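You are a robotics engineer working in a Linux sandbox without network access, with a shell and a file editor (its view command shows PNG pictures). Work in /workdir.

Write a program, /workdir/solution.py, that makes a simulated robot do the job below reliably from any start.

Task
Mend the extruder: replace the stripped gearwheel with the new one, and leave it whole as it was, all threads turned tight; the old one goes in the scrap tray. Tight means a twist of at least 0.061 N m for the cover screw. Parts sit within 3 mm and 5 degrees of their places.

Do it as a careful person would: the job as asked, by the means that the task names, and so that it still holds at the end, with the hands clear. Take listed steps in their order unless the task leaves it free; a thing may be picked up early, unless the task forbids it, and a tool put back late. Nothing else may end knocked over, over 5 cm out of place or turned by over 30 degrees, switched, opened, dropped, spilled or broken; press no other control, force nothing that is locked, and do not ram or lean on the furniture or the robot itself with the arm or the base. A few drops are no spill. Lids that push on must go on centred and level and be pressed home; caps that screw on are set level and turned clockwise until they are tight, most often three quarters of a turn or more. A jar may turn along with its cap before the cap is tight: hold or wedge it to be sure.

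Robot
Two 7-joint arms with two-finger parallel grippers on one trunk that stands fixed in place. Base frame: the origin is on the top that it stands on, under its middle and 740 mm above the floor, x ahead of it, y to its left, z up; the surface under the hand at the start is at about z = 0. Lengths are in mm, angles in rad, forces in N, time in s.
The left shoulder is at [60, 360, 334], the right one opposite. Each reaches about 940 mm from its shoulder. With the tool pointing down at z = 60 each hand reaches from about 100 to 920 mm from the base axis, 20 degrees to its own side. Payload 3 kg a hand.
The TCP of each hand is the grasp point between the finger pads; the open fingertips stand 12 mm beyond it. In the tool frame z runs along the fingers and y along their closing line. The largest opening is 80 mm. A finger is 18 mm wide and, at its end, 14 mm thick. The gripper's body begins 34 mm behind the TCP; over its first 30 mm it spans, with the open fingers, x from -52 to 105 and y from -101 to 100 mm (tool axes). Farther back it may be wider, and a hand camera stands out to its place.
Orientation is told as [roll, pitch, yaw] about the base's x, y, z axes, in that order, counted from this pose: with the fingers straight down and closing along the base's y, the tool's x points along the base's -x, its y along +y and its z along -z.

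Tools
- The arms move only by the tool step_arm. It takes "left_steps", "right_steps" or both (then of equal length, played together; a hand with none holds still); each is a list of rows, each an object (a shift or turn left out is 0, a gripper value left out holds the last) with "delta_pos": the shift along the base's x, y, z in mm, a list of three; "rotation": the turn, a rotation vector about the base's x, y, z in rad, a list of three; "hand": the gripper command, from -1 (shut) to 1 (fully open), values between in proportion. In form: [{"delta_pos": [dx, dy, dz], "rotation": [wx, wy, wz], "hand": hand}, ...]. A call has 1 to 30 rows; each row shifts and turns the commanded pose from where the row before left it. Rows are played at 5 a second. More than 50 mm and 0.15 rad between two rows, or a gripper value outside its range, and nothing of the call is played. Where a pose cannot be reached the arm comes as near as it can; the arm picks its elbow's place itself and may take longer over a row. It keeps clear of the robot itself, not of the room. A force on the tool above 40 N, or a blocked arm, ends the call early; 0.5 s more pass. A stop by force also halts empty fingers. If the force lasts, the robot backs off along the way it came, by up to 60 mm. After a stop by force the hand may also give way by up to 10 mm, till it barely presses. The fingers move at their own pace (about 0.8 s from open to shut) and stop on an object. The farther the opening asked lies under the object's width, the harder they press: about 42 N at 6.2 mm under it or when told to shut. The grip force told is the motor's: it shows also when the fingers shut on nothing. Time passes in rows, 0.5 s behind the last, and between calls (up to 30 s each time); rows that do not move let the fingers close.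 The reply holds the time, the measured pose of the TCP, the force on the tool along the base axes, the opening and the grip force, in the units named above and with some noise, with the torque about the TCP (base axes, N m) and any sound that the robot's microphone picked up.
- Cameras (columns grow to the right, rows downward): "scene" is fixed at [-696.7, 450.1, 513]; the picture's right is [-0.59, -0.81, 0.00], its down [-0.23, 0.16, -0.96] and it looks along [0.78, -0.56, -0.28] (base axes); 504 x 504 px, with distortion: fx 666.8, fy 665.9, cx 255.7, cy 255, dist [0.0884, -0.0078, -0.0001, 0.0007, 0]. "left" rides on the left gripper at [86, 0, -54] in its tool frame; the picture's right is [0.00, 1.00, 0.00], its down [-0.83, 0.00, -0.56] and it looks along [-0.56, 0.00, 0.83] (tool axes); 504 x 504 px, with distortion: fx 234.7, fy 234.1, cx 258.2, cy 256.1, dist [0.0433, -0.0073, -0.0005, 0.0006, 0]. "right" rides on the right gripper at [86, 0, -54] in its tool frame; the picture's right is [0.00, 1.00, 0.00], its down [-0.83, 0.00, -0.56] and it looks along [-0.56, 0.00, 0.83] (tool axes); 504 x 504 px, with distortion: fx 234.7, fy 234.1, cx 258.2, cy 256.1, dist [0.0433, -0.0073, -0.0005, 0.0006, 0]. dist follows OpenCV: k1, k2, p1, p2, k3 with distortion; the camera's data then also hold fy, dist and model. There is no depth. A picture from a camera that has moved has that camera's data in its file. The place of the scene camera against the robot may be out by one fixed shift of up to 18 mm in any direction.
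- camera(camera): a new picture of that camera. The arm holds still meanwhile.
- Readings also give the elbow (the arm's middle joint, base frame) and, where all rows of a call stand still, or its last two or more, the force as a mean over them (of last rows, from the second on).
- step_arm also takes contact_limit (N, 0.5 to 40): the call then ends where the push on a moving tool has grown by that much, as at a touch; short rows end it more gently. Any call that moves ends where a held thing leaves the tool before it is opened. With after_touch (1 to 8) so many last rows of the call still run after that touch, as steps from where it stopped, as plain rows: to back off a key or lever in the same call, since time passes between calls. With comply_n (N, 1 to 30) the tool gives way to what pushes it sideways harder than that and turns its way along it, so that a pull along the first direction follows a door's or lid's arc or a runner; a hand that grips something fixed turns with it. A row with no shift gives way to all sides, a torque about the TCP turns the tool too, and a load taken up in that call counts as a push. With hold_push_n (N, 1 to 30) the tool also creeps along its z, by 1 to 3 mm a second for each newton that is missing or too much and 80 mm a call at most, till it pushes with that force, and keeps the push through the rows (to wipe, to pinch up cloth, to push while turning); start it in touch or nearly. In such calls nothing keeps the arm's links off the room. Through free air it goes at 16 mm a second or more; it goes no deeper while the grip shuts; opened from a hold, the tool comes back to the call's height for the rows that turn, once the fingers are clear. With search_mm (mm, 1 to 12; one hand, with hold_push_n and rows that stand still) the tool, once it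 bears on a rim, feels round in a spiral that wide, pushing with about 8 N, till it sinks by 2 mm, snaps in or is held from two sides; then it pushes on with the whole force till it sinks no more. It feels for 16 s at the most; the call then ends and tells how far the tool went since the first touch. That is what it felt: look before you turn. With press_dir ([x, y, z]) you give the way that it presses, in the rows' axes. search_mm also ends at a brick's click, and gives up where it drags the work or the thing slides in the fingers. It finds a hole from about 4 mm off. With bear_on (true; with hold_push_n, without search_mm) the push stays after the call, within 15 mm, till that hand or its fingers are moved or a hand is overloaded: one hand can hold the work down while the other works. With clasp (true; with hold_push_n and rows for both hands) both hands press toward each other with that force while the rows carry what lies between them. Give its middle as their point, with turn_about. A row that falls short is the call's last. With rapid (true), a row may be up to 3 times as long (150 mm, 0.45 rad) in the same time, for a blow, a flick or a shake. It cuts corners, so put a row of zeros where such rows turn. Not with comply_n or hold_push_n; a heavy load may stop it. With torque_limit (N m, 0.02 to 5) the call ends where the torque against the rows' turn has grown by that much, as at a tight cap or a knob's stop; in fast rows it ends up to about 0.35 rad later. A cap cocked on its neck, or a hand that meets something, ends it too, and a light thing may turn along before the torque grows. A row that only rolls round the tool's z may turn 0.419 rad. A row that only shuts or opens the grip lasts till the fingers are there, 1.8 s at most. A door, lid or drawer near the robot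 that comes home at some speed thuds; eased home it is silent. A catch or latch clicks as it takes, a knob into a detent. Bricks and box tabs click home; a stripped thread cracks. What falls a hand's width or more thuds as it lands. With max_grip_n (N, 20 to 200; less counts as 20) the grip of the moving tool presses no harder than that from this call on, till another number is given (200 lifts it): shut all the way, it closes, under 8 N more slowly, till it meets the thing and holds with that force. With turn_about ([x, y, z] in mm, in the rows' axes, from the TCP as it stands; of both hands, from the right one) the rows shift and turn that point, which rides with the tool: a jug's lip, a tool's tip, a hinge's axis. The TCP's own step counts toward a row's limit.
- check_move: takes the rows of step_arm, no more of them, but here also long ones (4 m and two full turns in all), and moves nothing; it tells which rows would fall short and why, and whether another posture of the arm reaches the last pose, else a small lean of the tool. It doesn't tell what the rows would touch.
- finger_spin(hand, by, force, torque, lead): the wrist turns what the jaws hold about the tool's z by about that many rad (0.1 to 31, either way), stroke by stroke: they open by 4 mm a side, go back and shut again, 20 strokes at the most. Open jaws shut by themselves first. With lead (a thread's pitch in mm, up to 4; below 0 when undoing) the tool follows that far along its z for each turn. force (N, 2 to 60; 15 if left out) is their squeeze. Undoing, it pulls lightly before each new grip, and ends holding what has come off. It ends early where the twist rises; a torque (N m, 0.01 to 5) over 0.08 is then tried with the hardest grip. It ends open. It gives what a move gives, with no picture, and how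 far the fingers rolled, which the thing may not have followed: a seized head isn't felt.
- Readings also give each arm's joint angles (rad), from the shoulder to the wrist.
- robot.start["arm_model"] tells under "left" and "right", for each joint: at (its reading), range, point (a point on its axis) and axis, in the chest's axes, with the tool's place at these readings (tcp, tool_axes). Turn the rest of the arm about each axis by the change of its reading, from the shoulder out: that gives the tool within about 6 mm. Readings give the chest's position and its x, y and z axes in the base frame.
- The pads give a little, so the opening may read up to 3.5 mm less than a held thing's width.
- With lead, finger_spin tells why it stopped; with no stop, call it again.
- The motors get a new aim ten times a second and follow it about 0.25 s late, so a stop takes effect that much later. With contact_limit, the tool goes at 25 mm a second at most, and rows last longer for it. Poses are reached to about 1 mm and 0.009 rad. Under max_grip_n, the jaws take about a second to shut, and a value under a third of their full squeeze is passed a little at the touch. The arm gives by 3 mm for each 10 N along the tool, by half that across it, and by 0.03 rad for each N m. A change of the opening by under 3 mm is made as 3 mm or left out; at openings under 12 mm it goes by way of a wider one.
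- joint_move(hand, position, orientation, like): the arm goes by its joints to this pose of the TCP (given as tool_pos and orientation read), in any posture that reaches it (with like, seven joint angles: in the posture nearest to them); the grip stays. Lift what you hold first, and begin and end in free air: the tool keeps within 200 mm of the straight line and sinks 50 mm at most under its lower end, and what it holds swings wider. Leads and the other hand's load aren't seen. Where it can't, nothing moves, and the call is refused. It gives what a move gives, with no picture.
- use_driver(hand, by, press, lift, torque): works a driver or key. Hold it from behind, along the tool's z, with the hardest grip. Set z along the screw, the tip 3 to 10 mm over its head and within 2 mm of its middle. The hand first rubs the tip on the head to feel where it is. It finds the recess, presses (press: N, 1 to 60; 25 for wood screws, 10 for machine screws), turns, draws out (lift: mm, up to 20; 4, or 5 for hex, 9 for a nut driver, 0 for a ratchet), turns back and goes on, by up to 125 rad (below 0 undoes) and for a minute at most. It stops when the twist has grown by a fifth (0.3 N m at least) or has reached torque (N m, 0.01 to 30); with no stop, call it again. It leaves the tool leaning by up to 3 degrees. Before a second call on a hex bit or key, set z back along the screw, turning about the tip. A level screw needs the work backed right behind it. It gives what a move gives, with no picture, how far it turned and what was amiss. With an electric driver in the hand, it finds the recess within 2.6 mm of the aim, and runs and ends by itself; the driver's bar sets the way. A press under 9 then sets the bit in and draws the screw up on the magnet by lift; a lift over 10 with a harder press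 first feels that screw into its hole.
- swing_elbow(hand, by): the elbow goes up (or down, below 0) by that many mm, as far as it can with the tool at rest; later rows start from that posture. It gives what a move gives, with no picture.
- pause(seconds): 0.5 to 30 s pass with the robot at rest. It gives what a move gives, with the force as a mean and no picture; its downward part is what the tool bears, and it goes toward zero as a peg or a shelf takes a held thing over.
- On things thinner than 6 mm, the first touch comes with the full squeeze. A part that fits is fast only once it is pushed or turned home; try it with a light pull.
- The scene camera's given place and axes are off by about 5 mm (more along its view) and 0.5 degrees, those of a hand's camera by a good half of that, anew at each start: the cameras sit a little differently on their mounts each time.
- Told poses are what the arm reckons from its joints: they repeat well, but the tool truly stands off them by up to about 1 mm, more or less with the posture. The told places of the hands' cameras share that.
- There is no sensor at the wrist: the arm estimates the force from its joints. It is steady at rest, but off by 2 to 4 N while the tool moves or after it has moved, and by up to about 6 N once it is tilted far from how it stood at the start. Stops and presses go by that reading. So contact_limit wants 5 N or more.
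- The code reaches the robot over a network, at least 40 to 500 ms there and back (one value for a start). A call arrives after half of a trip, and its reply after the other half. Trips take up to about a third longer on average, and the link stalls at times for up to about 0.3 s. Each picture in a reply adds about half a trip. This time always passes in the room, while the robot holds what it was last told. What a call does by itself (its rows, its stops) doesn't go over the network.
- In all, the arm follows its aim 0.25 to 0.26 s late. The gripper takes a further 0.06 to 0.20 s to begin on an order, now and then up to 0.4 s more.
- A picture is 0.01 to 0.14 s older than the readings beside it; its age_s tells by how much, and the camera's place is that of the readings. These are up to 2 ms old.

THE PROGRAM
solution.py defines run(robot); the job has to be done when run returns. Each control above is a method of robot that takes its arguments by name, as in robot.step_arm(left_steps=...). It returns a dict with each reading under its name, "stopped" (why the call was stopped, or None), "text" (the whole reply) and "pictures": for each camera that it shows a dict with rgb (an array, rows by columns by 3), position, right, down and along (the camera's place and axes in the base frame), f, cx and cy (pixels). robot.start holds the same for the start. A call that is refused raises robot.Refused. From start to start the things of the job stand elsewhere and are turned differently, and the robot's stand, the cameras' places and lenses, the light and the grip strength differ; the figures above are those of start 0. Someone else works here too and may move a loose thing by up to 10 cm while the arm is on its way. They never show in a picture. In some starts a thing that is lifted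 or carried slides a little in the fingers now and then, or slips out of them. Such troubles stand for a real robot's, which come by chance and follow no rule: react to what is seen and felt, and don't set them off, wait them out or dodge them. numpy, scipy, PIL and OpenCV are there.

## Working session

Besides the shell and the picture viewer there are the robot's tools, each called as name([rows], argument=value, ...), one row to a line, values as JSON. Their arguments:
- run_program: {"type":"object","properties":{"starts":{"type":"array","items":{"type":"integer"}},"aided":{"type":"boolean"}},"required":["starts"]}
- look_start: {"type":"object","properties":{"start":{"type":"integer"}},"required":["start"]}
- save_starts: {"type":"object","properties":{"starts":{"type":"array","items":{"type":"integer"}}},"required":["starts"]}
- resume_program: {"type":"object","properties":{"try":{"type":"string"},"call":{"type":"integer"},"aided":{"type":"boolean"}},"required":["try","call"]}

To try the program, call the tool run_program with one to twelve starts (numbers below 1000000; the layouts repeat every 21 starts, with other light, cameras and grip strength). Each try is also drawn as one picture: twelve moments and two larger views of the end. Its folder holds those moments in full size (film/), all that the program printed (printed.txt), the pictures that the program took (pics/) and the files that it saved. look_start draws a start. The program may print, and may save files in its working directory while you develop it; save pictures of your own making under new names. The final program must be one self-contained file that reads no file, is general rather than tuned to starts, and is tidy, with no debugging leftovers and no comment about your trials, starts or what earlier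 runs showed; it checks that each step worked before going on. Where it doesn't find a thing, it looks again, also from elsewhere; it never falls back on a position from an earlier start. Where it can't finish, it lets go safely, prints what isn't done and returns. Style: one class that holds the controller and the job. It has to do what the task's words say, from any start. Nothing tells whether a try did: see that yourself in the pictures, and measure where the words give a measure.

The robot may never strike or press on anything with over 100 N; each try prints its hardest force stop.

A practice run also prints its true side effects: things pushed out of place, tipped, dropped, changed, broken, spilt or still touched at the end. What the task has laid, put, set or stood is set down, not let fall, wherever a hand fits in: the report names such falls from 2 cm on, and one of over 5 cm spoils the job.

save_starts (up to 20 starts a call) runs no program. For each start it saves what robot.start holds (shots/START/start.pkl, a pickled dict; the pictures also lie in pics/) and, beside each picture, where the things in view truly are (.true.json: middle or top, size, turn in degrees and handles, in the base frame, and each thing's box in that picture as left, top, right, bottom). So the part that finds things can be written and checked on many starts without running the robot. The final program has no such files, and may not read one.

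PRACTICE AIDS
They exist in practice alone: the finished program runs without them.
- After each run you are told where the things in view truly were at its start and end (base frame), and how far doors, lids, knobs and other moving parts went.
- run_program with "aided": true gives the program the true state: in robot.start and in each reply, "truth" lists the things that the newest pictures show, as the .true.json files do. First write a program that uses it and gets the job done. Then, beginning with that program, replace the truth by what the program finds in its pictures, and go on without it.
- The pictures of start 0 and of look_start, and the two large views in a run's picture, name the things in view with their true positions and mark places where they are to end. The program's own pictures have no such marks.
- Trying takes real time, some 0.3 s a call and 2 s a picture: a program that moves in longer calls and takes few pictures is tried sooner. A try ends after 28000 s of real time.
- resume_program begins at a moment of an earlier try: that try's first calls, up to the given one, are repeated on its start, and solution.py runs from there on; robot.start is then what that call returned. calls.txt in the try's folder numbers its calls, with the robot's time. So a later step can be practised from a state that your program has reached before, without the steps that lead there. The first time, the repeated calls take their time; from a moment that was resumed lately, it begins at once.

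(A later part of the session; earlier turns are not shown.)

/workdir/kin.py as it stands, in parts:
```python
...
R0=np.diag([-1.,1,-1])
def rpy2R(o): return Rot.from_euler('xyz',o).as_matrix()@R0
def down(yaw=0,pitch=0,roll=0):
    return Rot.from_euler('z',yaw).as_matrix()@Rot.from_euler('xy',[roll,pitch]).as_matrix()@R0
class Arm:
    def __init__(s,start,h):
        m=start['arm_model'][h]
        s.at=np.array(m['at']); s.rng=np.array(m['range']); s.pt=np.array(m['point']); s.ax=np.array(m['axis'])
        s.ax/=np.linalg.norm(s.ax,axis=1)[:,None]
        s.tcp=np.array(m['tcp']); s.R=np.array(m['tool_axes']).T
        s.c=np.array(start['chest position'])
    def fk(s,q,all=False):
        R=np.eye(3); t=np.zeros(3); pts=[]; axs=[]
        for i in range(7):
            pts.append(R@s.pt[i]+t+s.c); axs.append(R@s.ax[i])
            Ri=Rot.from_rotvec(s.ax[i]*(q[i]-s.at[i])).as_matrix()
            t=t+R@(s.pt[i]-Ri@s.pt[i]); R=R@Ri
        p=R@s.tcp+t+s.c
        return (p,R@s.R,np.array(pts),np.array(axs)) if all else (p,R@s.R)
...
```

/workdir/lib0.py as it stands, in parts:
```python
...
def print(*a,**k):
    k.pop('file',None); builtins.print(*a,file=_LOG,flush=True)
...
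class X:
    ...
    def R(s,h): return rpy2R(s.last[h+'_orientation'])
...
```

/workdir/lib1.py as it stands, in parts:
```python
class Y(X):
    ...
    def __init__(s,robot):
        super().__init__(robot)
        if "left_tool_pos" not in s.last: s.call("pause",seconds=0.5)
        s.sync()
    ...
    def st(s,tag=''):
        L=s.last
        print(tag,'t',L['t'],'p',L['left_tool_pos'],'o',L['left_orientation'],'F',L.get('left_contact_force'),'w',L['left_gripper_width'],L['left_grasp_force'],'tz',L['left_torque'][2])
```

```bash
cd /workdir && cat runs/024_start6/log.txt; cat > hand.py <<'E'
import pickle,cv2,numpy as np
from kin import *
ims=[]
for n,(ax) in zip('0123','xyxy'):
    p,d=pickle.load(open(f'runs/024_start6/h{n}.pkl','rb'))
    T=np.array(d['left_tool_pos']); R=rpy2R(d['left_orientation'])
    u,v=np.meshgrid(np.arange(-150,150,0.6),np.arange(-260,40,0.6))
    P=np.zeros(u.shape+(3,)); P[...,0 if ax=='x' else 1]=u; P[...,2]=v
    W=P@R.T+T
    C=np.array([p['right'],p['down'],p['along']]); q=(W-p['position'])@C.T
    x=q[...,0]/q[...,2]; y=q[...,1]/q[...,2]; r2=x*x+y*y; k=p['dist']; s=1+k[0]*r2+k[1]*r2*r2
    im=cv2.remap(p['rgb'][...,::-1].copy(),(p['f']*x*s+p['cx']).astype('f4'),(p['fy']*y*s+p['cy']).astype('f4'),cv2.INTER_CUBIC)
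    im=(255*(im/255.)**0.7).astype(np.uint8)
    for g in range(-150,150,50): cv2.line(im,(int((g+150)/.6),0),(int((g+150)/.6),500),(0,255,255),1); cv2.putText(im,str(g),(int((g+150)/.6)+2,495),0,.4,(0,255,255))
    for g in range(-250,40,50): cv2.line(im,(0,int((g+260)/.6)),(500,int((g+260)/.6)),(0,255,255),1); cv2.putText(im,str(g),(2,int((g+260)/.6)-2),0,.4,(0,255,255))
    ims.append(im); print((np.array(p['position'])-T)@R)
cv2.imwrite('tmp/m.png',np.vstack([np.hstack(ims[:2]),np.hstack(ims[2:])]))
E
python3 hand.py
```

```text
[ 420.7 -330.2  470.2] [419.8 -20.4 429.7]
[  -0.98959694 -405.2027896    -2.5       ]
[-405.08658508    2.88373372   -3.52174273]
[  4.07261198 405.38454965  -0.88923322]
[405.80652895  -0.71050824  -1.58626628]
```

View /workdir/tmp/m.png

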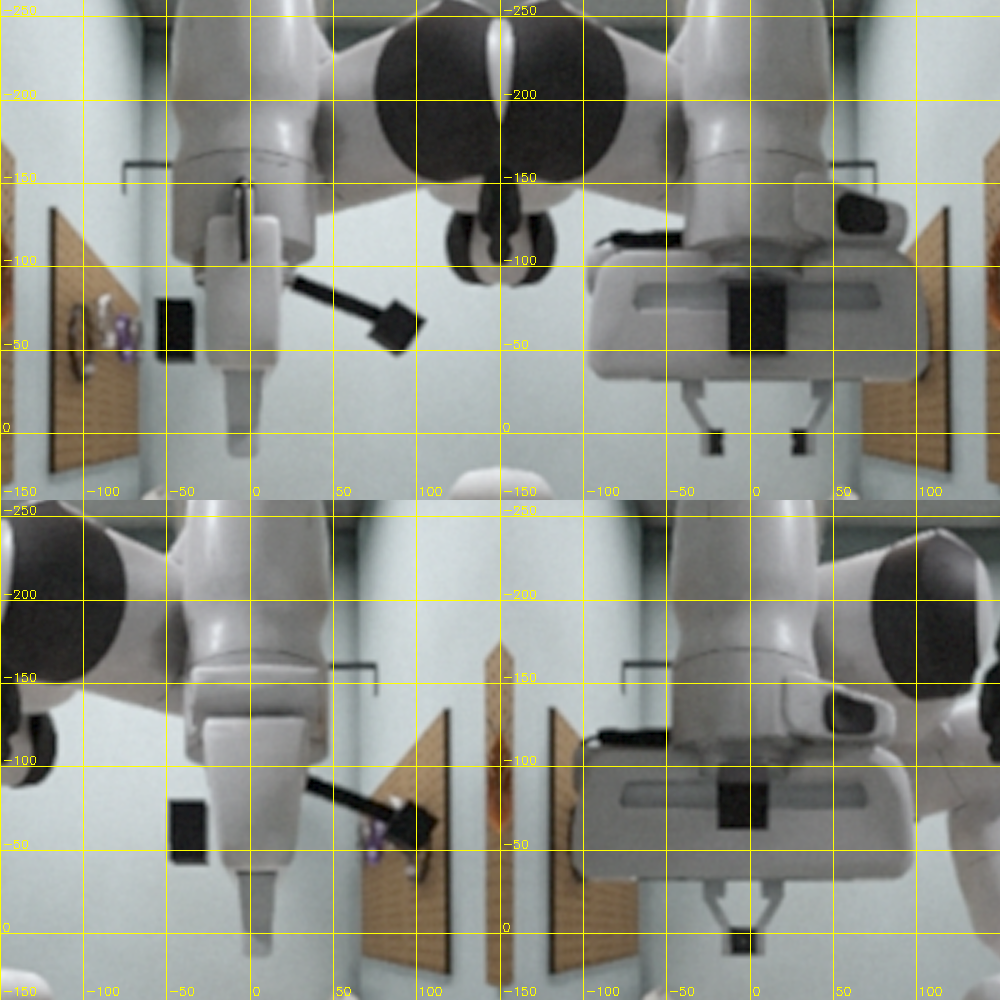

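```bash
cd /workdir && python3 - <<'E'
from kin import *
np.set_printoptions(precision=3,suppress=True,linewidth=200)
for s in (0,5,11):
    st=pickle.load(open(f'shots/{s}/start.pkl','rb'))
    a=Arm(st,'right')
    if s==0: print(a.rng.T, Arm(st,'left').rng.T)
    print(st['chest position'],st['right_tool_pos'],st['right_joint angles'],st['left_tool_pos'])
    for q in ([0,0,-1.57,1.9,0,1.24,-0.8],[0.8,0,-2.37,1.9,0,1.24,-0.8],[0,0,-1.57,2.1,0,1.04,-0.8]):
        p,R,P,A=a.fk(np.array(q),True); print('  ',p,Rot.from_matrix(R@R0).as_euler('xyz'),P[3])
E
python3 - <<'E'
import pickle,glob,json,numpy as np
for s in range(20):
    T={}
    for f in glob.glob(f'/workdir/shots/{s}/pics/*.true.json'):
        j=json.load(open(f)); j=j if isinstance(j,list) else j.get('things',j)
        for t in j: T[t['name']]=t
    for f in glob.glob(f'/workdir/runs/008_start{s+21}/*.pkl'):
        for t in pickle.load(open(f,'rb'))[1]['truth']: T.setdefault(t['name'],t)
    g=lambda n:(T[n].get('centre') or T[n].get('middle'))[:2]+[T[n].get('yaw')] if n in T else None
    print(s,*[str(g(n)).replace('.0','').replace(' ','') for n in('extruder body','gearwheel','red hex driver','tool stand','extruder leaflet','blue hex driver')])
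E
```

```text
[[-2.862 -1.728 -2.862  0.105 -2.862 -0.576 -3.648]
 [ 2.862  1.728  2.862  3.037  2.862  3.124  2.077]] [[-2.862 -1.728 -2.862  0.105 -2.862 -0.576 -3.648]
 [ 2.862  1.728  2.862  3.037  2.862  3.124  2.077]]
[0.0, 0.0, 333.8] [441.6, -506.0, 330.0] [-0.368, -0.421, 0.002, 2.512, 0.0, 1.052, -0.368] [531.1, -50.3, 357.9]
   [  60.501 -920.923  396.93 ] [-0.001 -0.001 -0.77 ] [  60.117 -442.563  649.855]
   [  60.502 -920.899  396.984] [-0.001 -0.001 -0.77 ] [  60.113 -442.515  649.863]
   [  60.476 -903.993  320.367] [-0.001 -0.001 -0.77 ] [  60.117 -442.563  649.855]
[0.1, 0.1, 334.0] [293.5, -442.5, 358.1] [0.035, -1.098, -0.295, 2.817, -0.265, 1.408, -0.059] [561.4, -80.2, 294.7]
   [  60.588 -920.804  397.107] [-0.001 -0.001 -0.77 ] [  60.258 -442.391  649.99 ]
   [  60.601 -920.758  397.132] [-0.001 -0.001 -0.77 ] [  60.271 -442.334  649.994]
   [  60.567 -903.888  320.536] [-0.001 -0.001 -0.77 ] [  60.258 -442.391  649.99 ]
[0.0, -0.2, 334.0] [397.6, -470.2, 316.8] [-0.342, -0.592, 0.024, 2.681, 0.016, 1.052, -0.33] [579.8, -94.1, 253.9]
   [  60.46  -921.03   397.104] [-0.001 -0.001 -0.77 ] [  60.027 -442.644  650.064]
   [  60.427 -920.995  397.078] [-0.001 -0.001 -0.77 ] [  60.006 -442.621  650.06 ]
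   [  60.459 -904.088  320.524] [-0.001 -0.001 -0.77 ] [  60.027 -442.644  650.064]
0 [253,-305,-90] [137,-228,-177] [205,-515,-78] [163,-477,-78] [467,-303,-84] [363,-10,-90]
1 [253,-155,-90] [337,-282,-37] [237,-366,-105] [217,-313,-105] [476,-183,-88] None
2 [253,-405,-90] [339,-247,176] [204,-612,-70] [157,-580,-70] [475,-424,-92] [363,-110,-90]
3 [203,-155,-90] [39,-180,84] [265,-379,-85] [227,-336,-85] [450,-171,-87] [313,140,-90]
4 None [314,-334,3] [256,-420,-90] [223,-374,-90] [499,-224,-76] [363,90,-90]
5 [253,-205,-90] [149,-101,83] [220,-423,-115] [210,-368,-115] [443,-240,-97] [363,90,-90]
6 [253,-205,-90] [318,-357,18] [270,-441,-88] [235,-396,-88] [478,-230,-84] [363,90,-90]
7 [253,-155,-90] [141,-220,-106] [319,-387,-88] [285,-342,-88] [490,-153,-91] [363,140,-90]
8 [253,-205,-90] [319,-366,-69] [247,-417,-77] [204,-380,-77] [471,-216,-89] None
9 [203,-155,-90] [282,-164,-180] [229,-364,-85] [192,-321,-85] [421,-198,-90] [313,140,-90]
10 None [119,-107,-108] [238,-429,-101] [214,-378,-101] [475,-227,-101] [363,90,-90]
11 [253,-205,-90] [279,-309,27] [237,-438,-87] [201,-394,-87] [475,-199,-96] [363,90,-90]
12 [253,-205,-90] [346,-366,-31] [241,-405,-70] [194,-373,-70] [507,-207,-99] [363,90,-90]
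13 [253,-205,-90] [247,-417,91] [301,-419,-93] [269,-372,-93] [505,-207,-85] [363,90,-90]
14 [253,-205,-90] [283,-363,-114] [248,-417,-109] [231,-363,-109] [499,-216,-101] [363,90,-90]
15 [253,-205,-90] [223,-365,-156] [268,-420,-80] [226,-381,-80] [502,-215,-91] [363,90,-90]
16 [253,-305,-90] [251,-416,-156] [183,-527,-97] [155,-477,-97] [503,-312,-102] [363,-10,-90]
17 [253,-205,-90] [210,-315,-82] [226,-426,-120] [220,-369,-120] [458,-232,-94] [363,90,-90]
18 [253,-205,-90] [306,-350,-165] [224,-420,-91] [191,-374,-91] [497,-217,-100] None
19 [253,-305,-90] [315,-410,-10] [204,-519,-104] [183,-466,-104] [474,-306,-88] [363,-10,-90]
```

```bash
mkdir -p /workdir/src && cd /workdir && python3 - <<'E'
from kin import *
st=pickle.load(open('shots/0/start.pkl','rb')); a=Arm(st,'right')
p,R=a.fk(np.array([0,0,-1.57,1.75,0,1.39,-0.8])); print(p,Rot.from_matrix(R@R0).as_euler('xyz'))
E
cat > src/head.py <<'E'
"""Mend the extruder: swap its stripped gearwheel for the new one.

The left hand does the work and its camera does the looking. The two cover screws are
turned with the fingers and stay in the cover while it is off.
Lengths are in mm and angles in rad. A hand pose is (x, y, z, yaw, tilt): the fingers
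close along a level line, and tilt is the lean about that line.
"""
import re

import cv2
import numpy as np
from scipy.optimize import least_squares, minimize
from scipy.spatial.transform import Rotation

UP = np.array([0.0, 0.0, 1.0])
E
cat > src/motion.py <<'E'
    # ------------------------------------------------------------------ arm

    def call(self, name, **arguments):
        reply = getattr(self.robot, name)(**arguments)
        if "left_tool_pos" in reply:
            self.state = reply
        return reply

    @property
    def width(self):
        return self.state["left_gripper_width"]

    def measured(self):
        """The pose as read, with the yaw counted on from the commanded one."""
        _, tilt, yaw = self.state["left_orientation"]
        return np.array([*self.state["left_tool_pos"], self.aim[3] + wrap(yaw - self.aim[3]), tilt])

    def measured_frame(self):
        return Rotation.from_euler("xyz", self.state["left_orientation"]).as_matrix() @ FINGERS_DOWN

    def rows(self, path, step, turn_step):
        """Rows from the commanded pose through the path, and the pose and frame after each."""
        rows, after = [], []
        pose, frame = self.aim, self.aim_frame
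        for goal in path:
            start, change = pose, goal - pose
            only_rolls = abs(goal[4]) + abs(pose[4]) < 1e-6 and np.linalg.norm(change[:3]) < 2
            turn_limit = max(turn_step, 0.41) if only_rolls else turn_step
            count = int(np.ceil(max(np.linalg.norm(change[:3]) / step, np.hypot(*change[3:]) / turn_limit, 1)))
            for i in range(1, count + 1):
                wanted = start + change * i / count
                shift = np.round(wanted[:3] - pose[:3], 1)  # the arm takes tenths of a mm
                turn = Rotation.from_matrix(tool_frame(wanted) @ frame.T).as_rotvec()
                pose, frame = np.r_[pose[:3] + shift, wanted[3:]], tool_frame(wanted)
                rows.append({"delta_pos": shift.tolist(), "rotation": turn.tolist()})
                after.append((pose, frame))
        return rows, after

    def move(self, *path, step=40, rest=0, **options):
        """Go through the poses. Returns None, or why the move ended early."""
        rows, after = self.rows(path, step, 0.13)
        rows += [{}] * rest
        after += [after[-1]] * rest
        for first in range(0, len(rows), 30):
            reply = self.call("step_arm", left_steps=rows[first:first + 30], **options)
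            why = reply["stopped"] or next((key for key in reply if "out of reach" in key), None)
            last, last_frame = after[min(first + 30, len(rows)) - 1]
            if why is None:
                self.aim, self.aim_frame = last, last_frame
                continue
            if "row's line" in why and len(path) == 1:
                line = last - self.aim
                done = (self.measured() - self.aim)[:3] @ line[:3] / max(line[:3] @ line[:3], 1e-9)
                self.aim = self.aim + line * np.clip(done, 0, 1)
                self.aim_frame = tool_frame(self.aim)
            else:
                self.aim = after[first][0]
                self.aim, self.aim_frame = self.measured(), self.measured_frame()
            return why
        return None

    def shift(self, change, **options):
        return self.move(self.aim + np.r_[change, 0, 0], **options)

    def grip(self, width):
        self.call("step_arm", left_steps=[{"hand": width / 40 - 1}])
        return self.width

    def turn_right_shoulder(self, point):
        """Park the right arm aside, with the narrow side of its shoulder toward the point."""
        bearing = np.arctan2(point[1] - RIGHT_BASE[1], point[0] - RIGHT_BASE[0])
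        shoulder = float(np.clip((bearing + 1.7) % np.pi - 1.7, -1.7, 1.2))
        if abs(shoulder - self.state["right_joint angles"][0]) > 0.2 or not self.right_parked:
            try:
                self.call("joint_move", hand="right", position=[60, -924, 456], orientation=[0, 0, -0.77],
                          like=[shoulder, 0, -1.57 - shoulder, 1.75, 0, 1.39, -0.8])
                self.right_parked = True
            except self.robot.Refused:
                pass
E
cat > src/plan.py <<'E'
    # ------------------------------------------------------------------ keeping clear

    def hand_points(self, pose, width):
        """Points on the surface of the hand, and of the wrist behind it, in the base frame."""
        frame = tool_frame(pose)
        fingers = self.finger_points + [0, width / 2, 0]
        points = np.vstack([fingers, fingers * [1, -1, 1], self.body_points]) @ frame.T + pose[:3]
        wrist = pose[:3] - 215 * frame[:, 2]
        inward = LEFT_SHOULDER - wrist
        inward = unit(inward - (inward @ frame[:, 2]) * frame[:, 2])
        return np.vstack([points, wrist + 88 * inward + 70 * self.ball_points])

    def clearance(self, pose, width, ignore=()):
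        """The least distance between the hand and the things around it."""
        points = self.hand_points(pose, width)
        gap = points[2 * len(self.finger_points):, 2].min()
        for name, (centre, axes, half) in self.obstacles.items():
            if name not in ignore:
                gap = min(gap, box_distance((points - centre) @ axes, half).min())
        return gap

    def path_clearance(self, path, width, ignore=()):
        gap = np.inf
        for start, end in zip(path, path[1:]):
            change = end - start
            count = int(np.ceil(max(np.linalg.norm(change[:3]) / 15, np.hypot(*change[3:]) / 0.15, 1)))
            for i in range(1, count + 1):
                gap = min(gap, self.clearance(start + change * i / count, width, ignore))
                if gap < 0:
                    return gap
        return gap

    def first_short(self, path):
        """The index of the first pose of the path that the arm cannot get to, or None."""
        rows, after = self.rows(path, 1000, 1.0)
        report = self.robot.check_move(left_steps=rows).get("left hand would fall short")
        if not report:
            return None
        row = re.search(r"row (\d+)", report)
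        reached = after[:int(row.group(1)) - 1] if row else []
        return sum(any(np.allclose(pose, goal, atol=0.06) for pose, _ in reached) for goal in path)
E
cat > src/util.py <<'E'
FINGERS_DOWN = np.diag([-1.0, 1.0, -1.0])
LEFT_SHOULDER = np.array([60.0, 360.0, 334.0])
RIGHT_BASE = np.array([60.0, -360.0])

# The hand as boxes in the tool frame: x, y and z ranges. A finger's y counts from its pad.
HAND_BOXES = [(-25, 25, -102, 102, -70, -34), (-31, 31, -104, 104, -115, -70), (-53, -28, -18, 18, -81, -42),
              (72, 108, -17, 17, -82, -45), (28, 72, -6, 6, -95, -62), (-46, 46, -46, 92, -160, -105),
              (-52, 52, -52, 52, -280, -160)]
FINGER_BOXES = [(-9, 9, 0, 14, -4, 12), (-11, 11, 6, 22, -18, -4), (-12, 12, 10, 27, -34, -18)]


def wrap(angle):
    return (angle + np.pi) % (2 * np.pi) - np.pi


def unit(vector):
    return vector / np.maximum(np.linalg.norm(vector, axis=-1, keepdims=True), 1e-9)


def turned(yaw, tilt=0.0):
    """The axes of a frame that is leant about its y, then turned about the vertical."""
    c, s, ct, st = np.cos(yaw), np.sin(yaw), np.cos(tilt), np.sin(tilt)
    return np.array([[c * ct, -s, c * st], [s * ct, c, s * st], [-st, 0, ct]])


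def tool_frame(pose):
    return turned(pose[3], pose[4]) @ FINGERS_DOWN


def box_surface(box, spacing):
    axes = [np.linspace(a, b, int(np.ceil((b - a) / spacing)) + 1) for a, b in np.reshape(box, (3, 2))]
    grid = np.stack(np.meshgrid(*axes), -1).reshape(-1, 3)
    return grid[((grid == grid.min(0)) | (grid == grid.max(0))).any(1)]


def box_distance(points, half):
    beyond = np.abs(points) - half
    return np.linalg.norm(np.maximum(beyond, 0), axis=1) + np.minimum(beyond.max(1), 0)
E
cat > src/init.py <<'E'


class ExtruderRepair:
    def __init__(self, robot):
        self.robot = robot
        self.state = robot.start
        self.aim = np.zeros(5)
        self.aim, self.aim_frame = self.measured(), self.measured_frame()
        self.right_parked = False
        self.obstacles = {}
        self.body_points = np.vstack([box_surface(box, 14) for box in HAND_BOXES])
        self.finger_points = np.vstack([box_surface(box, 7) for box in FINGER_BOXES])
        self.ball_points = unit(box_surface((-1, 1) * 3, 0.5))

E
cat > e19.py <<'E'
import builtins
_LOG=open('log.txt','w')
def print(*a,**k): builtins.print(*a,file=_LOG,flush=True)
L={0:[(253,-305),(137,-228,0),(205,-515),(467,-303,-84)],3:[(203,-155),(39,-180,0),(265,-379),(450,-171,-87)],7:[(253,-155),(141,-220,0),(319,-387),(490,-153,-91)],
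9:[(203,-155),(282,-164,0),(229,-364),(421,-198,-90)],13:[(253,-205),(247,-417,4),(301,-419),(505,-207,-85)],15:[(253,-205),(223,-365,4),(268,-420),(502,-215,-91)],
16:[(253,-305),(251,-416,0),(183,-527),(503,-312,-102)],17:[(253,-205),(210,-315,10),(226,-426),(458,-232,-94)],19:[(253,-305),(315,-410,0),(204,-519),(474,-306,-88)],
10:[(253,-205),(119,-107,0),(238,-429),(475,-227,-101)],12:[(253,-205),(346,-366,0),(241,-405),(507,-207,-99)],2:[(253,-385),(339,-247,0),(204,-612),(475,-424,-92)]}
def setobs(x,e,d,l):
    a=np.radians(l[2]+90); A=turned(a,0.47); foot=np.array([l[0],l[1],0])-96*turned(a)[:,0]
    x.obstacles={'ex':(np.array([*e,37.]),np.eye(3),np.array([22,36,37.])),'tray':(np.array([e[0]-5,e[1]+150,13.]),np.eye(3),np.array([43,50,13.])),
      'drv':(np.array([*d,75.]),np.eye(3),np.array([12,12,75.])),'leaf':(foot+A@[30,0,150],A,np.array([30,212,150.]))}
def run(robot):
  try:
    x=ExtruderRepair(robot)
    p=x.state['right_tool_pos']
    x.call('step_arm',right_steps=[{'delta_pos':[0,0,(450-p[2])/5]}]*5)
    x.move(np.r_[x.aim[:2],380,0,0])
    x.turn_right_shoulder((253,-250)); print(x.state['t'],x.state['right_joint angles'],x.state['right_tool_pos'])
    x.move(np.array([290,-100,330,0,0.])); x.move(np.array([290,-100,200,-2.,0.]))
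    yaws=np.arange(0.5,-5.4,-0.52)
    print('yaws',yaws.round(1))
    for n,(e,g,d,l) in L.items():
        setobs(x,e,d,l); x.turn_right_shoulder(g); print(n,g,x.state['t'],x.state['right_joint angles'][:3])
        for tilt in(-0.5,-0.25,0,0.25,0.5):
            s=''
            for yaw in yaws:
                G=np.array([g[0],g[1],g[2]+20,yaw,tilt]); c=x.clearance(G,38)
                if c<4: s+='  . '; continue
                f=x.first_short([np.r_[290,-100,200,yaw,tilt],G+[0,0,90,0,0],G])
                s+=f'{min(c,99):3.0f} ' if f is None else f'  {"abc"[f]} '
            print(f'   {tilt:5.2f}',s)
    for P in[(253,-358),(253,-378),(253,-412),(253,-420),(253,-332),(253,-278),(203,-182),(203,-128)]:
        x.turn_right_shoulder(P); s=''
        for yaw in yaws:
            G=np.array([*P,92,yaw,0]); f=x.first_short([np.r_[290,-100,200,yaw,0],G+[0,0,25,0,0],G]); s+='  o ' if f is None else f'  {"abc"[f]} '
        print(P,s)
  except Exception:
    import traceback; print(traceback.format_exc())
E
cat src/head.py src/util.py src/init.py src/motion.py src/plan.py e19.py > solution.py
```

```text
[  60.51230037 -923.4316234   455.72878408] [-0.00127267 -0.00104894 -0.77005435]
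```

run_program(starts=[6], aided=true)

```text
start 6: the program ran to its end; ended at 115 s after 374 calls; force stops 0; side effects: none; picture: runs/025_start6/film.png
truly, at the start (base frame, mm): gearwheel middle [318.0, -357.0, 16.0], turned 18.0 degrees; extruder cover middle [253.0, -205.0, 70.0], turned -90.0 degrees; cover screw middle [253.0, -178.0, 75.0], turned -90.0 degrees; cover screw middle [253.0, -232.0, 75.0], turned -90.0 degrees; stripped gearwheel middle [253.0, -210.0, 62.0], turned -90.0 degrees; scrap top [248.0, -55.0, 4.0], turned -90.0 degrees; red hex driver middle [270.0, -441.0, 78.0], turned -88.0 degrees; blue hex driver middle [363.0, 90.0, 83.0], turned -90.0 degrees; extruder leaflet middle [478.0, -230.0, 133.0], turned -84.0 degrees; tool stand middle [235.0, -396.0, 23.0], turned -88.0 degrees; purple knob middle [225.0, -551.0, 10.0], turned -75.0 degrees; fan grille middle [258.0, 105.0, 16.0], turned -90.0 degrees; scrap tray middle [248.0, -55.0, 13.0], turned -90.0 degrees; front cowl middle [345.0, 205.0, 15.0], turned -90.0 degrees; extruder body middle [253.0, -205.0, 37.0], turned -90.0 degrees; print head leaflet middle [532.0, 335.0, 133.0], turned -90.0 degrees
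truly, at the end (base frame, mm): gearwheel middle [318.0, -357.0, 16.0], turned 18.0 degrees; extruder cover middle [253.0, -205.0, 70.0], turned -90.0 degrees; cover screw middle [253.0, -178.0, 75.0], turned -90.0 degrees; cover screw middle [253.0, -232.0, 75.0], turned -90.0 degrees; stripped gearwheel middle [253.0, -210.0, 62.0], turned -90.0 degrees; scrap top [248.0, -55.0, 4.0], turned -90.0 degrees; scrap tray middle [248.0, -55.0, 13.0], turned -90.0 degrees; extruder body middle [253.0, -205.0, 37.0], turned -90.0 degrees; blue hex driver middle [363.0, 90.0, 83.0], turned -90.0 degrees; extruder leaflet middle [478.0, -230.0, 133.0], turned -84.0 degrees; fan grille middle [258.0, 105.0, 16.0], turned -90.0 degrees; cowl screw middle [253.0, 179.0, 17.0], turned -90.0 degrees; red hex driver middle [270.0, -441.0, 78.0], turned -88.0 degrees; tool stand middle [235.0, -396.0, 23.0], turned -88.0 degrees; front cowl middle [345.0, 205.0, 15.0], turned -90.0 degrees
```

```bash
cd /workdir; cat runs/025_start6/log.txt
```

```text
6.9 [0.401, -0.003, -1.972, 1.747, 0.0, 1.391, -0.803] [59.6, -923.7, 455.8]
yaws [ 0.5 -0.  -0.5 -1.1 -1.6 -2.1 -2.6 -3.1 -3.7 -4.2 -4.7 -5.2]
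0 (137, -228, 0) 14.6 [0.401, -0.005, -1.97]
   -0.50   b   b   b   b   8   .   .   b   .   b   .   . 
   -0.25   b   b   b   b  21   .   6   b   .   b   .   . 
    0.00   c   b   b   b   c   .   c   b   .   b   c   . 
    0.25   c   b   b   b   .   .   b   b   b   b   c   . 
    0.50   .   b   b   b   .   .   b   b   b   b   c   . 
3 (39, -180, 0) 26.6 [0.4, -0.01, -1.967]
   -0.50   b   b   b   8   8   8   c   b   b   b   b   b 
   -0.25   b   b   c  37  37  29   b   b   b   b   b   b 
    0.00   b   b   b   b   b   b   b   b   b   b   b   b 
    0.25   b   b   b   b   b   b   b   b   c   c   c  29 
    0.50   c   b   b   b   b   b   b   b   b  31  31  19 
7 (141, -220, 0) 40.5 [0.4, -0.01, -1.967]
   -0.50   b   b   b   .   .   5   .   b   .   .   b   b 
   -0.25   b   b   b   .   .  12   .   b   b   .   b   b 
    0.00   c   b   b   .   5  21   .   b   b   .   .   b 
    0.25   c   b   b   .   b   b   b   b   b   .   .   c 
    0.50   8   b   .   .   b   b   b   b   b   .   .   c 
9 (282, -164, 0) 49.9 [0.4, -0.01, -1.967]
   -0.50   .   .   .   .   .   .   .   .   .   .   .   . 
   -0.25   .   .   .   .   .   .   .   .   .   .   .   . 
    0.00   .   .   .   .   .   .   .   .   .   .   .   . 
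    0.25   .   5   .   .   .   .   .   .   .   .   .   . 
    0.50   .   .   .   .   .   .   .   .   .   .   .   . 
13 (247, -417, 4) 52.4 [0.387, -0.003, -1.957]
   -0.50   b   b   b   c   .   .   .   .   .   .   .   . 
   -0.25   .   .   .   .   .   .   .   .   .   .   .   . 
    0.00   .   .   .   .   .   .   .   .   .   .   .   . 
    0.25   .   .   .   .   .   .   .   .   .   .   .   . 
    0.50   .   .   .   .   .   .   .   .   .   b   .   . 
15 (223, -365, 4) 55.1 [-0.066, 0.04, -1.527]
   -0.50   .   b   b   b   .   .   .   .   .   .   .   . 
   -0.25   .   b   b   b   .   .   .   .   .   .   .   . 
    0.00   .   .   .   .   .   .   .   .   .   .   .   . 
    0.25   .   .   .   .   .   .   .   b   .   .   b   . 
    0.50   .   .   .   .   .   .   .   b   .   .   b   b 
16 (251, -416, 0) 58.7 [-0.152, 0.014, -1.428]
   -0.50   .   .   .   .   .   .   .   .   b   .   .   . 
   -0.25   .   .   .   b   .   .   .   .   .   .   b   . 
    0.00   .   .   .   .   .   .   .   .   .   b   b   b 
    0.25   .   .   .   .   b   b   b   .   .   b   b   7 
    0.50   .   .   b   .   .   .   .   .   .   .   .   . 
17 (210, -315, 10) 63.1 [-0.059, -0.007, -1.508]
   -0.50   .   .   .   .   .   .   .   .   .   .   .   . 
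   -0.25   .   .   .   .   .   .  10   .   .   b   .   b 
    0.00   .   .   .   b   .   .   .   .   .   b   .   c 
    0.25   c   .   .   b   b   .   .   .   .   .   b  10 
    0.50   .   .   .   .   .   .   .   .   .   .   .   . 
19 (315, -410, 0) 63.1 [-0.059, -0.007, -1.508]
   -0.50   .   .   .   .   .   .   .   .   .   .   .   b 
   -0.25   .   .   .   .   .   .   .   .   .   .   .   . 
    0.00   .   b   .   .   .   .   .   .   .   .   .   . 
    0.25   .   b   b   .   .   .   .   .  20   .   .   . 
    0.50   .   b   .   .   .   b   .   .   7   .   .   . 
10 (119, -107, 0) 70.2 [0.476, -0.005, -2.046]
   -0.50   b   b   c   c   8   7   .   .   .   8   8   b 
   -0.25   b   c  37  24  21  17  11  11   5  21  19  26 
    0.00  38  49  31  28  28  26  37  39  20  28  28  26 
    0.25  21  32  21  21  17  26  47  47  38  25  21  23 
    0.50   5  20  12  12   b   b  31  31  31  21  12  13 
12 (346, -366, 0) 83.7 [-0.058, 0.047, -1.541]
   -0.50   .   .   .   .   .   .   .   .   .   .   .   . 
   -0.25   .  11   .   .   .   .   .   .   .   .   .   . 
    0.00   .  12   .   .   .   .   .   .   .   .   .   . 
    0.25   .   .   .   .   .   .   .   .   .   .   .   . 
    0.50   .   .   .   .   .   .   .   .   .   .   .   . 
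2 (339, -247, 0) 85.6 [-0.017, -0.007, -1.55]
   -0.50   .   .   .   .   .   .   .   .   .   .   .   . 
   -0.25   9  11  11   .   .   .   .   .   .   .   .   . 
    0.00   .  22  17   .   .   .   .   .   .   .   .   . 
    0.25   .   7   .   .   .   .   .   .   .   .   .   . 
    0.50   .   .   .   .   .   .   5   .   5   .   .   . 
(253, -358)   b   c   o   o   c   o   o   o   o   o   c   o 
(253, -378)   b   c   o   o   c   c   o   o   o   o   c   b 
(253, -412)   b   b   b   b   b   b   b   b   b   b   b   b 
(253, -420)   b   b   b   b   b   b   b   b   b   b   b   b 
(253, -332)   b   c   o   c   c   o   o   o   o   c   c   o 
(253, -278)   o   o   o   o   o   o   o   o   o   o   o   o 
(203, -182)   o   o   o   o   o   o   o   o   o   o   o   o 
(203, -128)   o   o   o   o   o   o   o   o   o   o   o   o 
```

```bash
cd /workdir && cat > man.py <<'E'
from kin import *
np.set_printoptions(precision=2,suppress=True,linewidth=200)
st=pickle.load(open('shots/0/start.pkl','rb')); a=Arm(st,'right')
def best(p,R,q0):
    def f(q):
        P,B=a.fk(q); mid=a.rng.mean(1); h=(a.rng[:,1]-a.rng[:,0])/2
        m=h-np.abs(q-mid); 
        return np.r_[(P-p)/2,Rot.from_matrix(B@R.T).as_rotvec()*200,0.3*np.exp(-m[:6]/0.2)]
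    r=least_squares(f,q0); q=r.x; m=(a.rng[:,1]-a.rng[:,0])/2-np.abs(q-a.rng.mean(1))
    return q,m[:6].min(),np.abs(r.fun[:6]).max()
for z in (20,92,160,250,330):
    for r in (150,195,250,300,360):
        q,m,e=best(np.array([60+r,-360,z]),down(0),np.array([0.3,-0.4,-0.6,2.6,2.2,0.0,0]))
        _,_,P,_=a.fk(q,True)
        print(z,r,q,'margin %.2f'%m,'err %.2f'%e,'elbow',P[3].round(),'wrist',P[5].round())
E
python3 man.py
```

```text
20 150 [-0.75  0.61  0.85  3.26  0.74 -0.69 -0.62] margin -0.22 err 0.03 elbow [ 267. -469.  562.] wrist [ 138. -309.  227.]
20 195 [ 2.09 -0.32 -2.58  2.96 -2.06  0.19  1.56] margin 0.08 err 0.00 elbow [ 181. -483.  611.] wrist [ 254. -448.  227.]
20 250 [ 1.98 -0.4  -2.42  2.88 -1.75  0.26  1.27] margin 0.15 err 0.00 elbow [ 182. -502.  602.] wrist [ 284. -444.  227.]
20 300 [ 1.78 -0.59 -2.18  2.79 -1.6   0.47  1.11] margin 0.25 err 0.00 elbow [ 171. -557.  570.] wrist [ 321. -439.  227.]
20 360 [ 1.7  -0.87 -2.05  2.64 -1.57  0.74  1.02] margin 0.40 err 0.00 elbow [ 168. -614.  509.] wrist [ 374. -435.  227.]
92 150 [ 1.25 -0.14 -1.01  3.    2.65 -0.25 -2.41] margin 0.04 err 0.00 elbow [ 126. -382.  653.] wrist [ 276. -301.  299.]
92 195 [ 0.67 -0.97 -1.51  3.23 -1.57  0.97  0.78] margin -0.19 err 0.02 elbow [ -92. -585.  515.] wrist [ 192. -422.  299.]
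92 250 [ 1.   -1.09 -1.61  3.05 -1.56  1.09  0.89] margin -0.01 err 0.00 elbow [ -23. -642.  477.] wrist [ 255. -428.  299.]
92 300 [ 1.2  -1.11 -1.65  2.89 -1.53  1.11  0.93] margin 0.14 err 0.00 elbow [  34. -657.  467.] wrist [ 307. -430.  299.]
92 360 [ 1.41 -1.05 -1.7   2.72 -1.45  1.04  0.92] margin 0.32 err 0.00 elbow [  97. -648.  483.] wrist [ 367. -430.  299.]
160 150 [ 0.75 -0.42 -0.54  2.98  2.74 -0.56 -2.55] margin 0.01 err 0.00 elbow [  42. -435.  651.] wrist [ 283. -311.  367.]
160 195 [ 0.61 -1.65 -1.35  3.25 -1.34  1.63  0.72] margin -0.21 err 0.03 elbow [-153. -608.  327.] wrist [ 189. -418.  367.]
160 250 [ 0.92 -1.45 -1.36  3.06 -1.35  1.46  0.84] margin -0.02 err 0.00 elbow [ -66. -656.  390.] wrist [ 251. -425.  367.]
160 300 [ 1.1  -1.3  -1.39  2.91 -1.33  1.35  0.87] margin 0.13 err 0.00 elbow [  -2. -665.  433.] wrist [ 303. -427.  367.]
160 360 [ 1.29 -1.14 -1.45  2.73 -1.28  1.22  0.86] margin 0.31 err 0.00 elbow [  61. -654.  476.] wrist [ 362. -427.  367.]
250 150 [ 1.42  0.81  0.97  4.    0.73 -1.38  2.09] margin -0.96 err 31.43 elbow [ 32. -92. 518.] wrist [ 176. -437.  397.]
250 195 [ 1.26  0.9   1.12  4.02  0.91 -1.38  2.02] margin -0.98 err 40.80 elbow [ 71. -80. 501.] wrist [ 185. -439.  393.]
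250 250 [ 0.93 -1.46 -0.97  2.97 -0.96  1.55  0.79] margin 0.06 err 0.00 elbow [ -71. -647.  417.] wrist [ 248. -422.  457.]
250 300 [ 1.07 -1.31 -1.06  2.84 -1.01  1.46  0.8 ] margin 0.20 err 0.00 elbow [ -20. -653.  455.] wrist [ 299. -423.  457.]
250 360 [ 1.21 -1.14 -1.16  2.68 -1.02  1.36  0.78] margin 0.36 err 0.00 elbow [  35. -642.  496.] wrist [ 357. -422.  457.]
330 150 [ 2.97  0.72 -3.05  2.73 -3.07 -1.13  3.01] margin -0.55 err 0.66 elbow [ -82. -327.  626.] wrist [ 298. -372.  536.]
330 195 [ 1.53  0.79  0.84  4.05  0.68 -1.44  2.15] margin -1.01 err 58.36 elbow [  9. -94. 516.] wrist [ 183. -434.  425.]
330 250 [ 0.88 -1.34 -0.69  2.83 -0.67  1.59  0.69] margin 0.20 err 0.00 elbow [ -86. -620.  467.] wrist [ 242. -416.  537.]
330 300 [ 1.01 -1.22 -0.81  2.72 -0.75  1.52  0.71] margin 0.32 err 0.00 elbow [ -37. -626.  496.] wrist [ 293. -417.  537.]
330 360 [ 1.14 -1.06 -0.94  2.58 -0.79  1.44  0.69] margin 0.46 err 0.00 elbow [  14. -616.  531.] wrist [ 352. -416.  537.]
```

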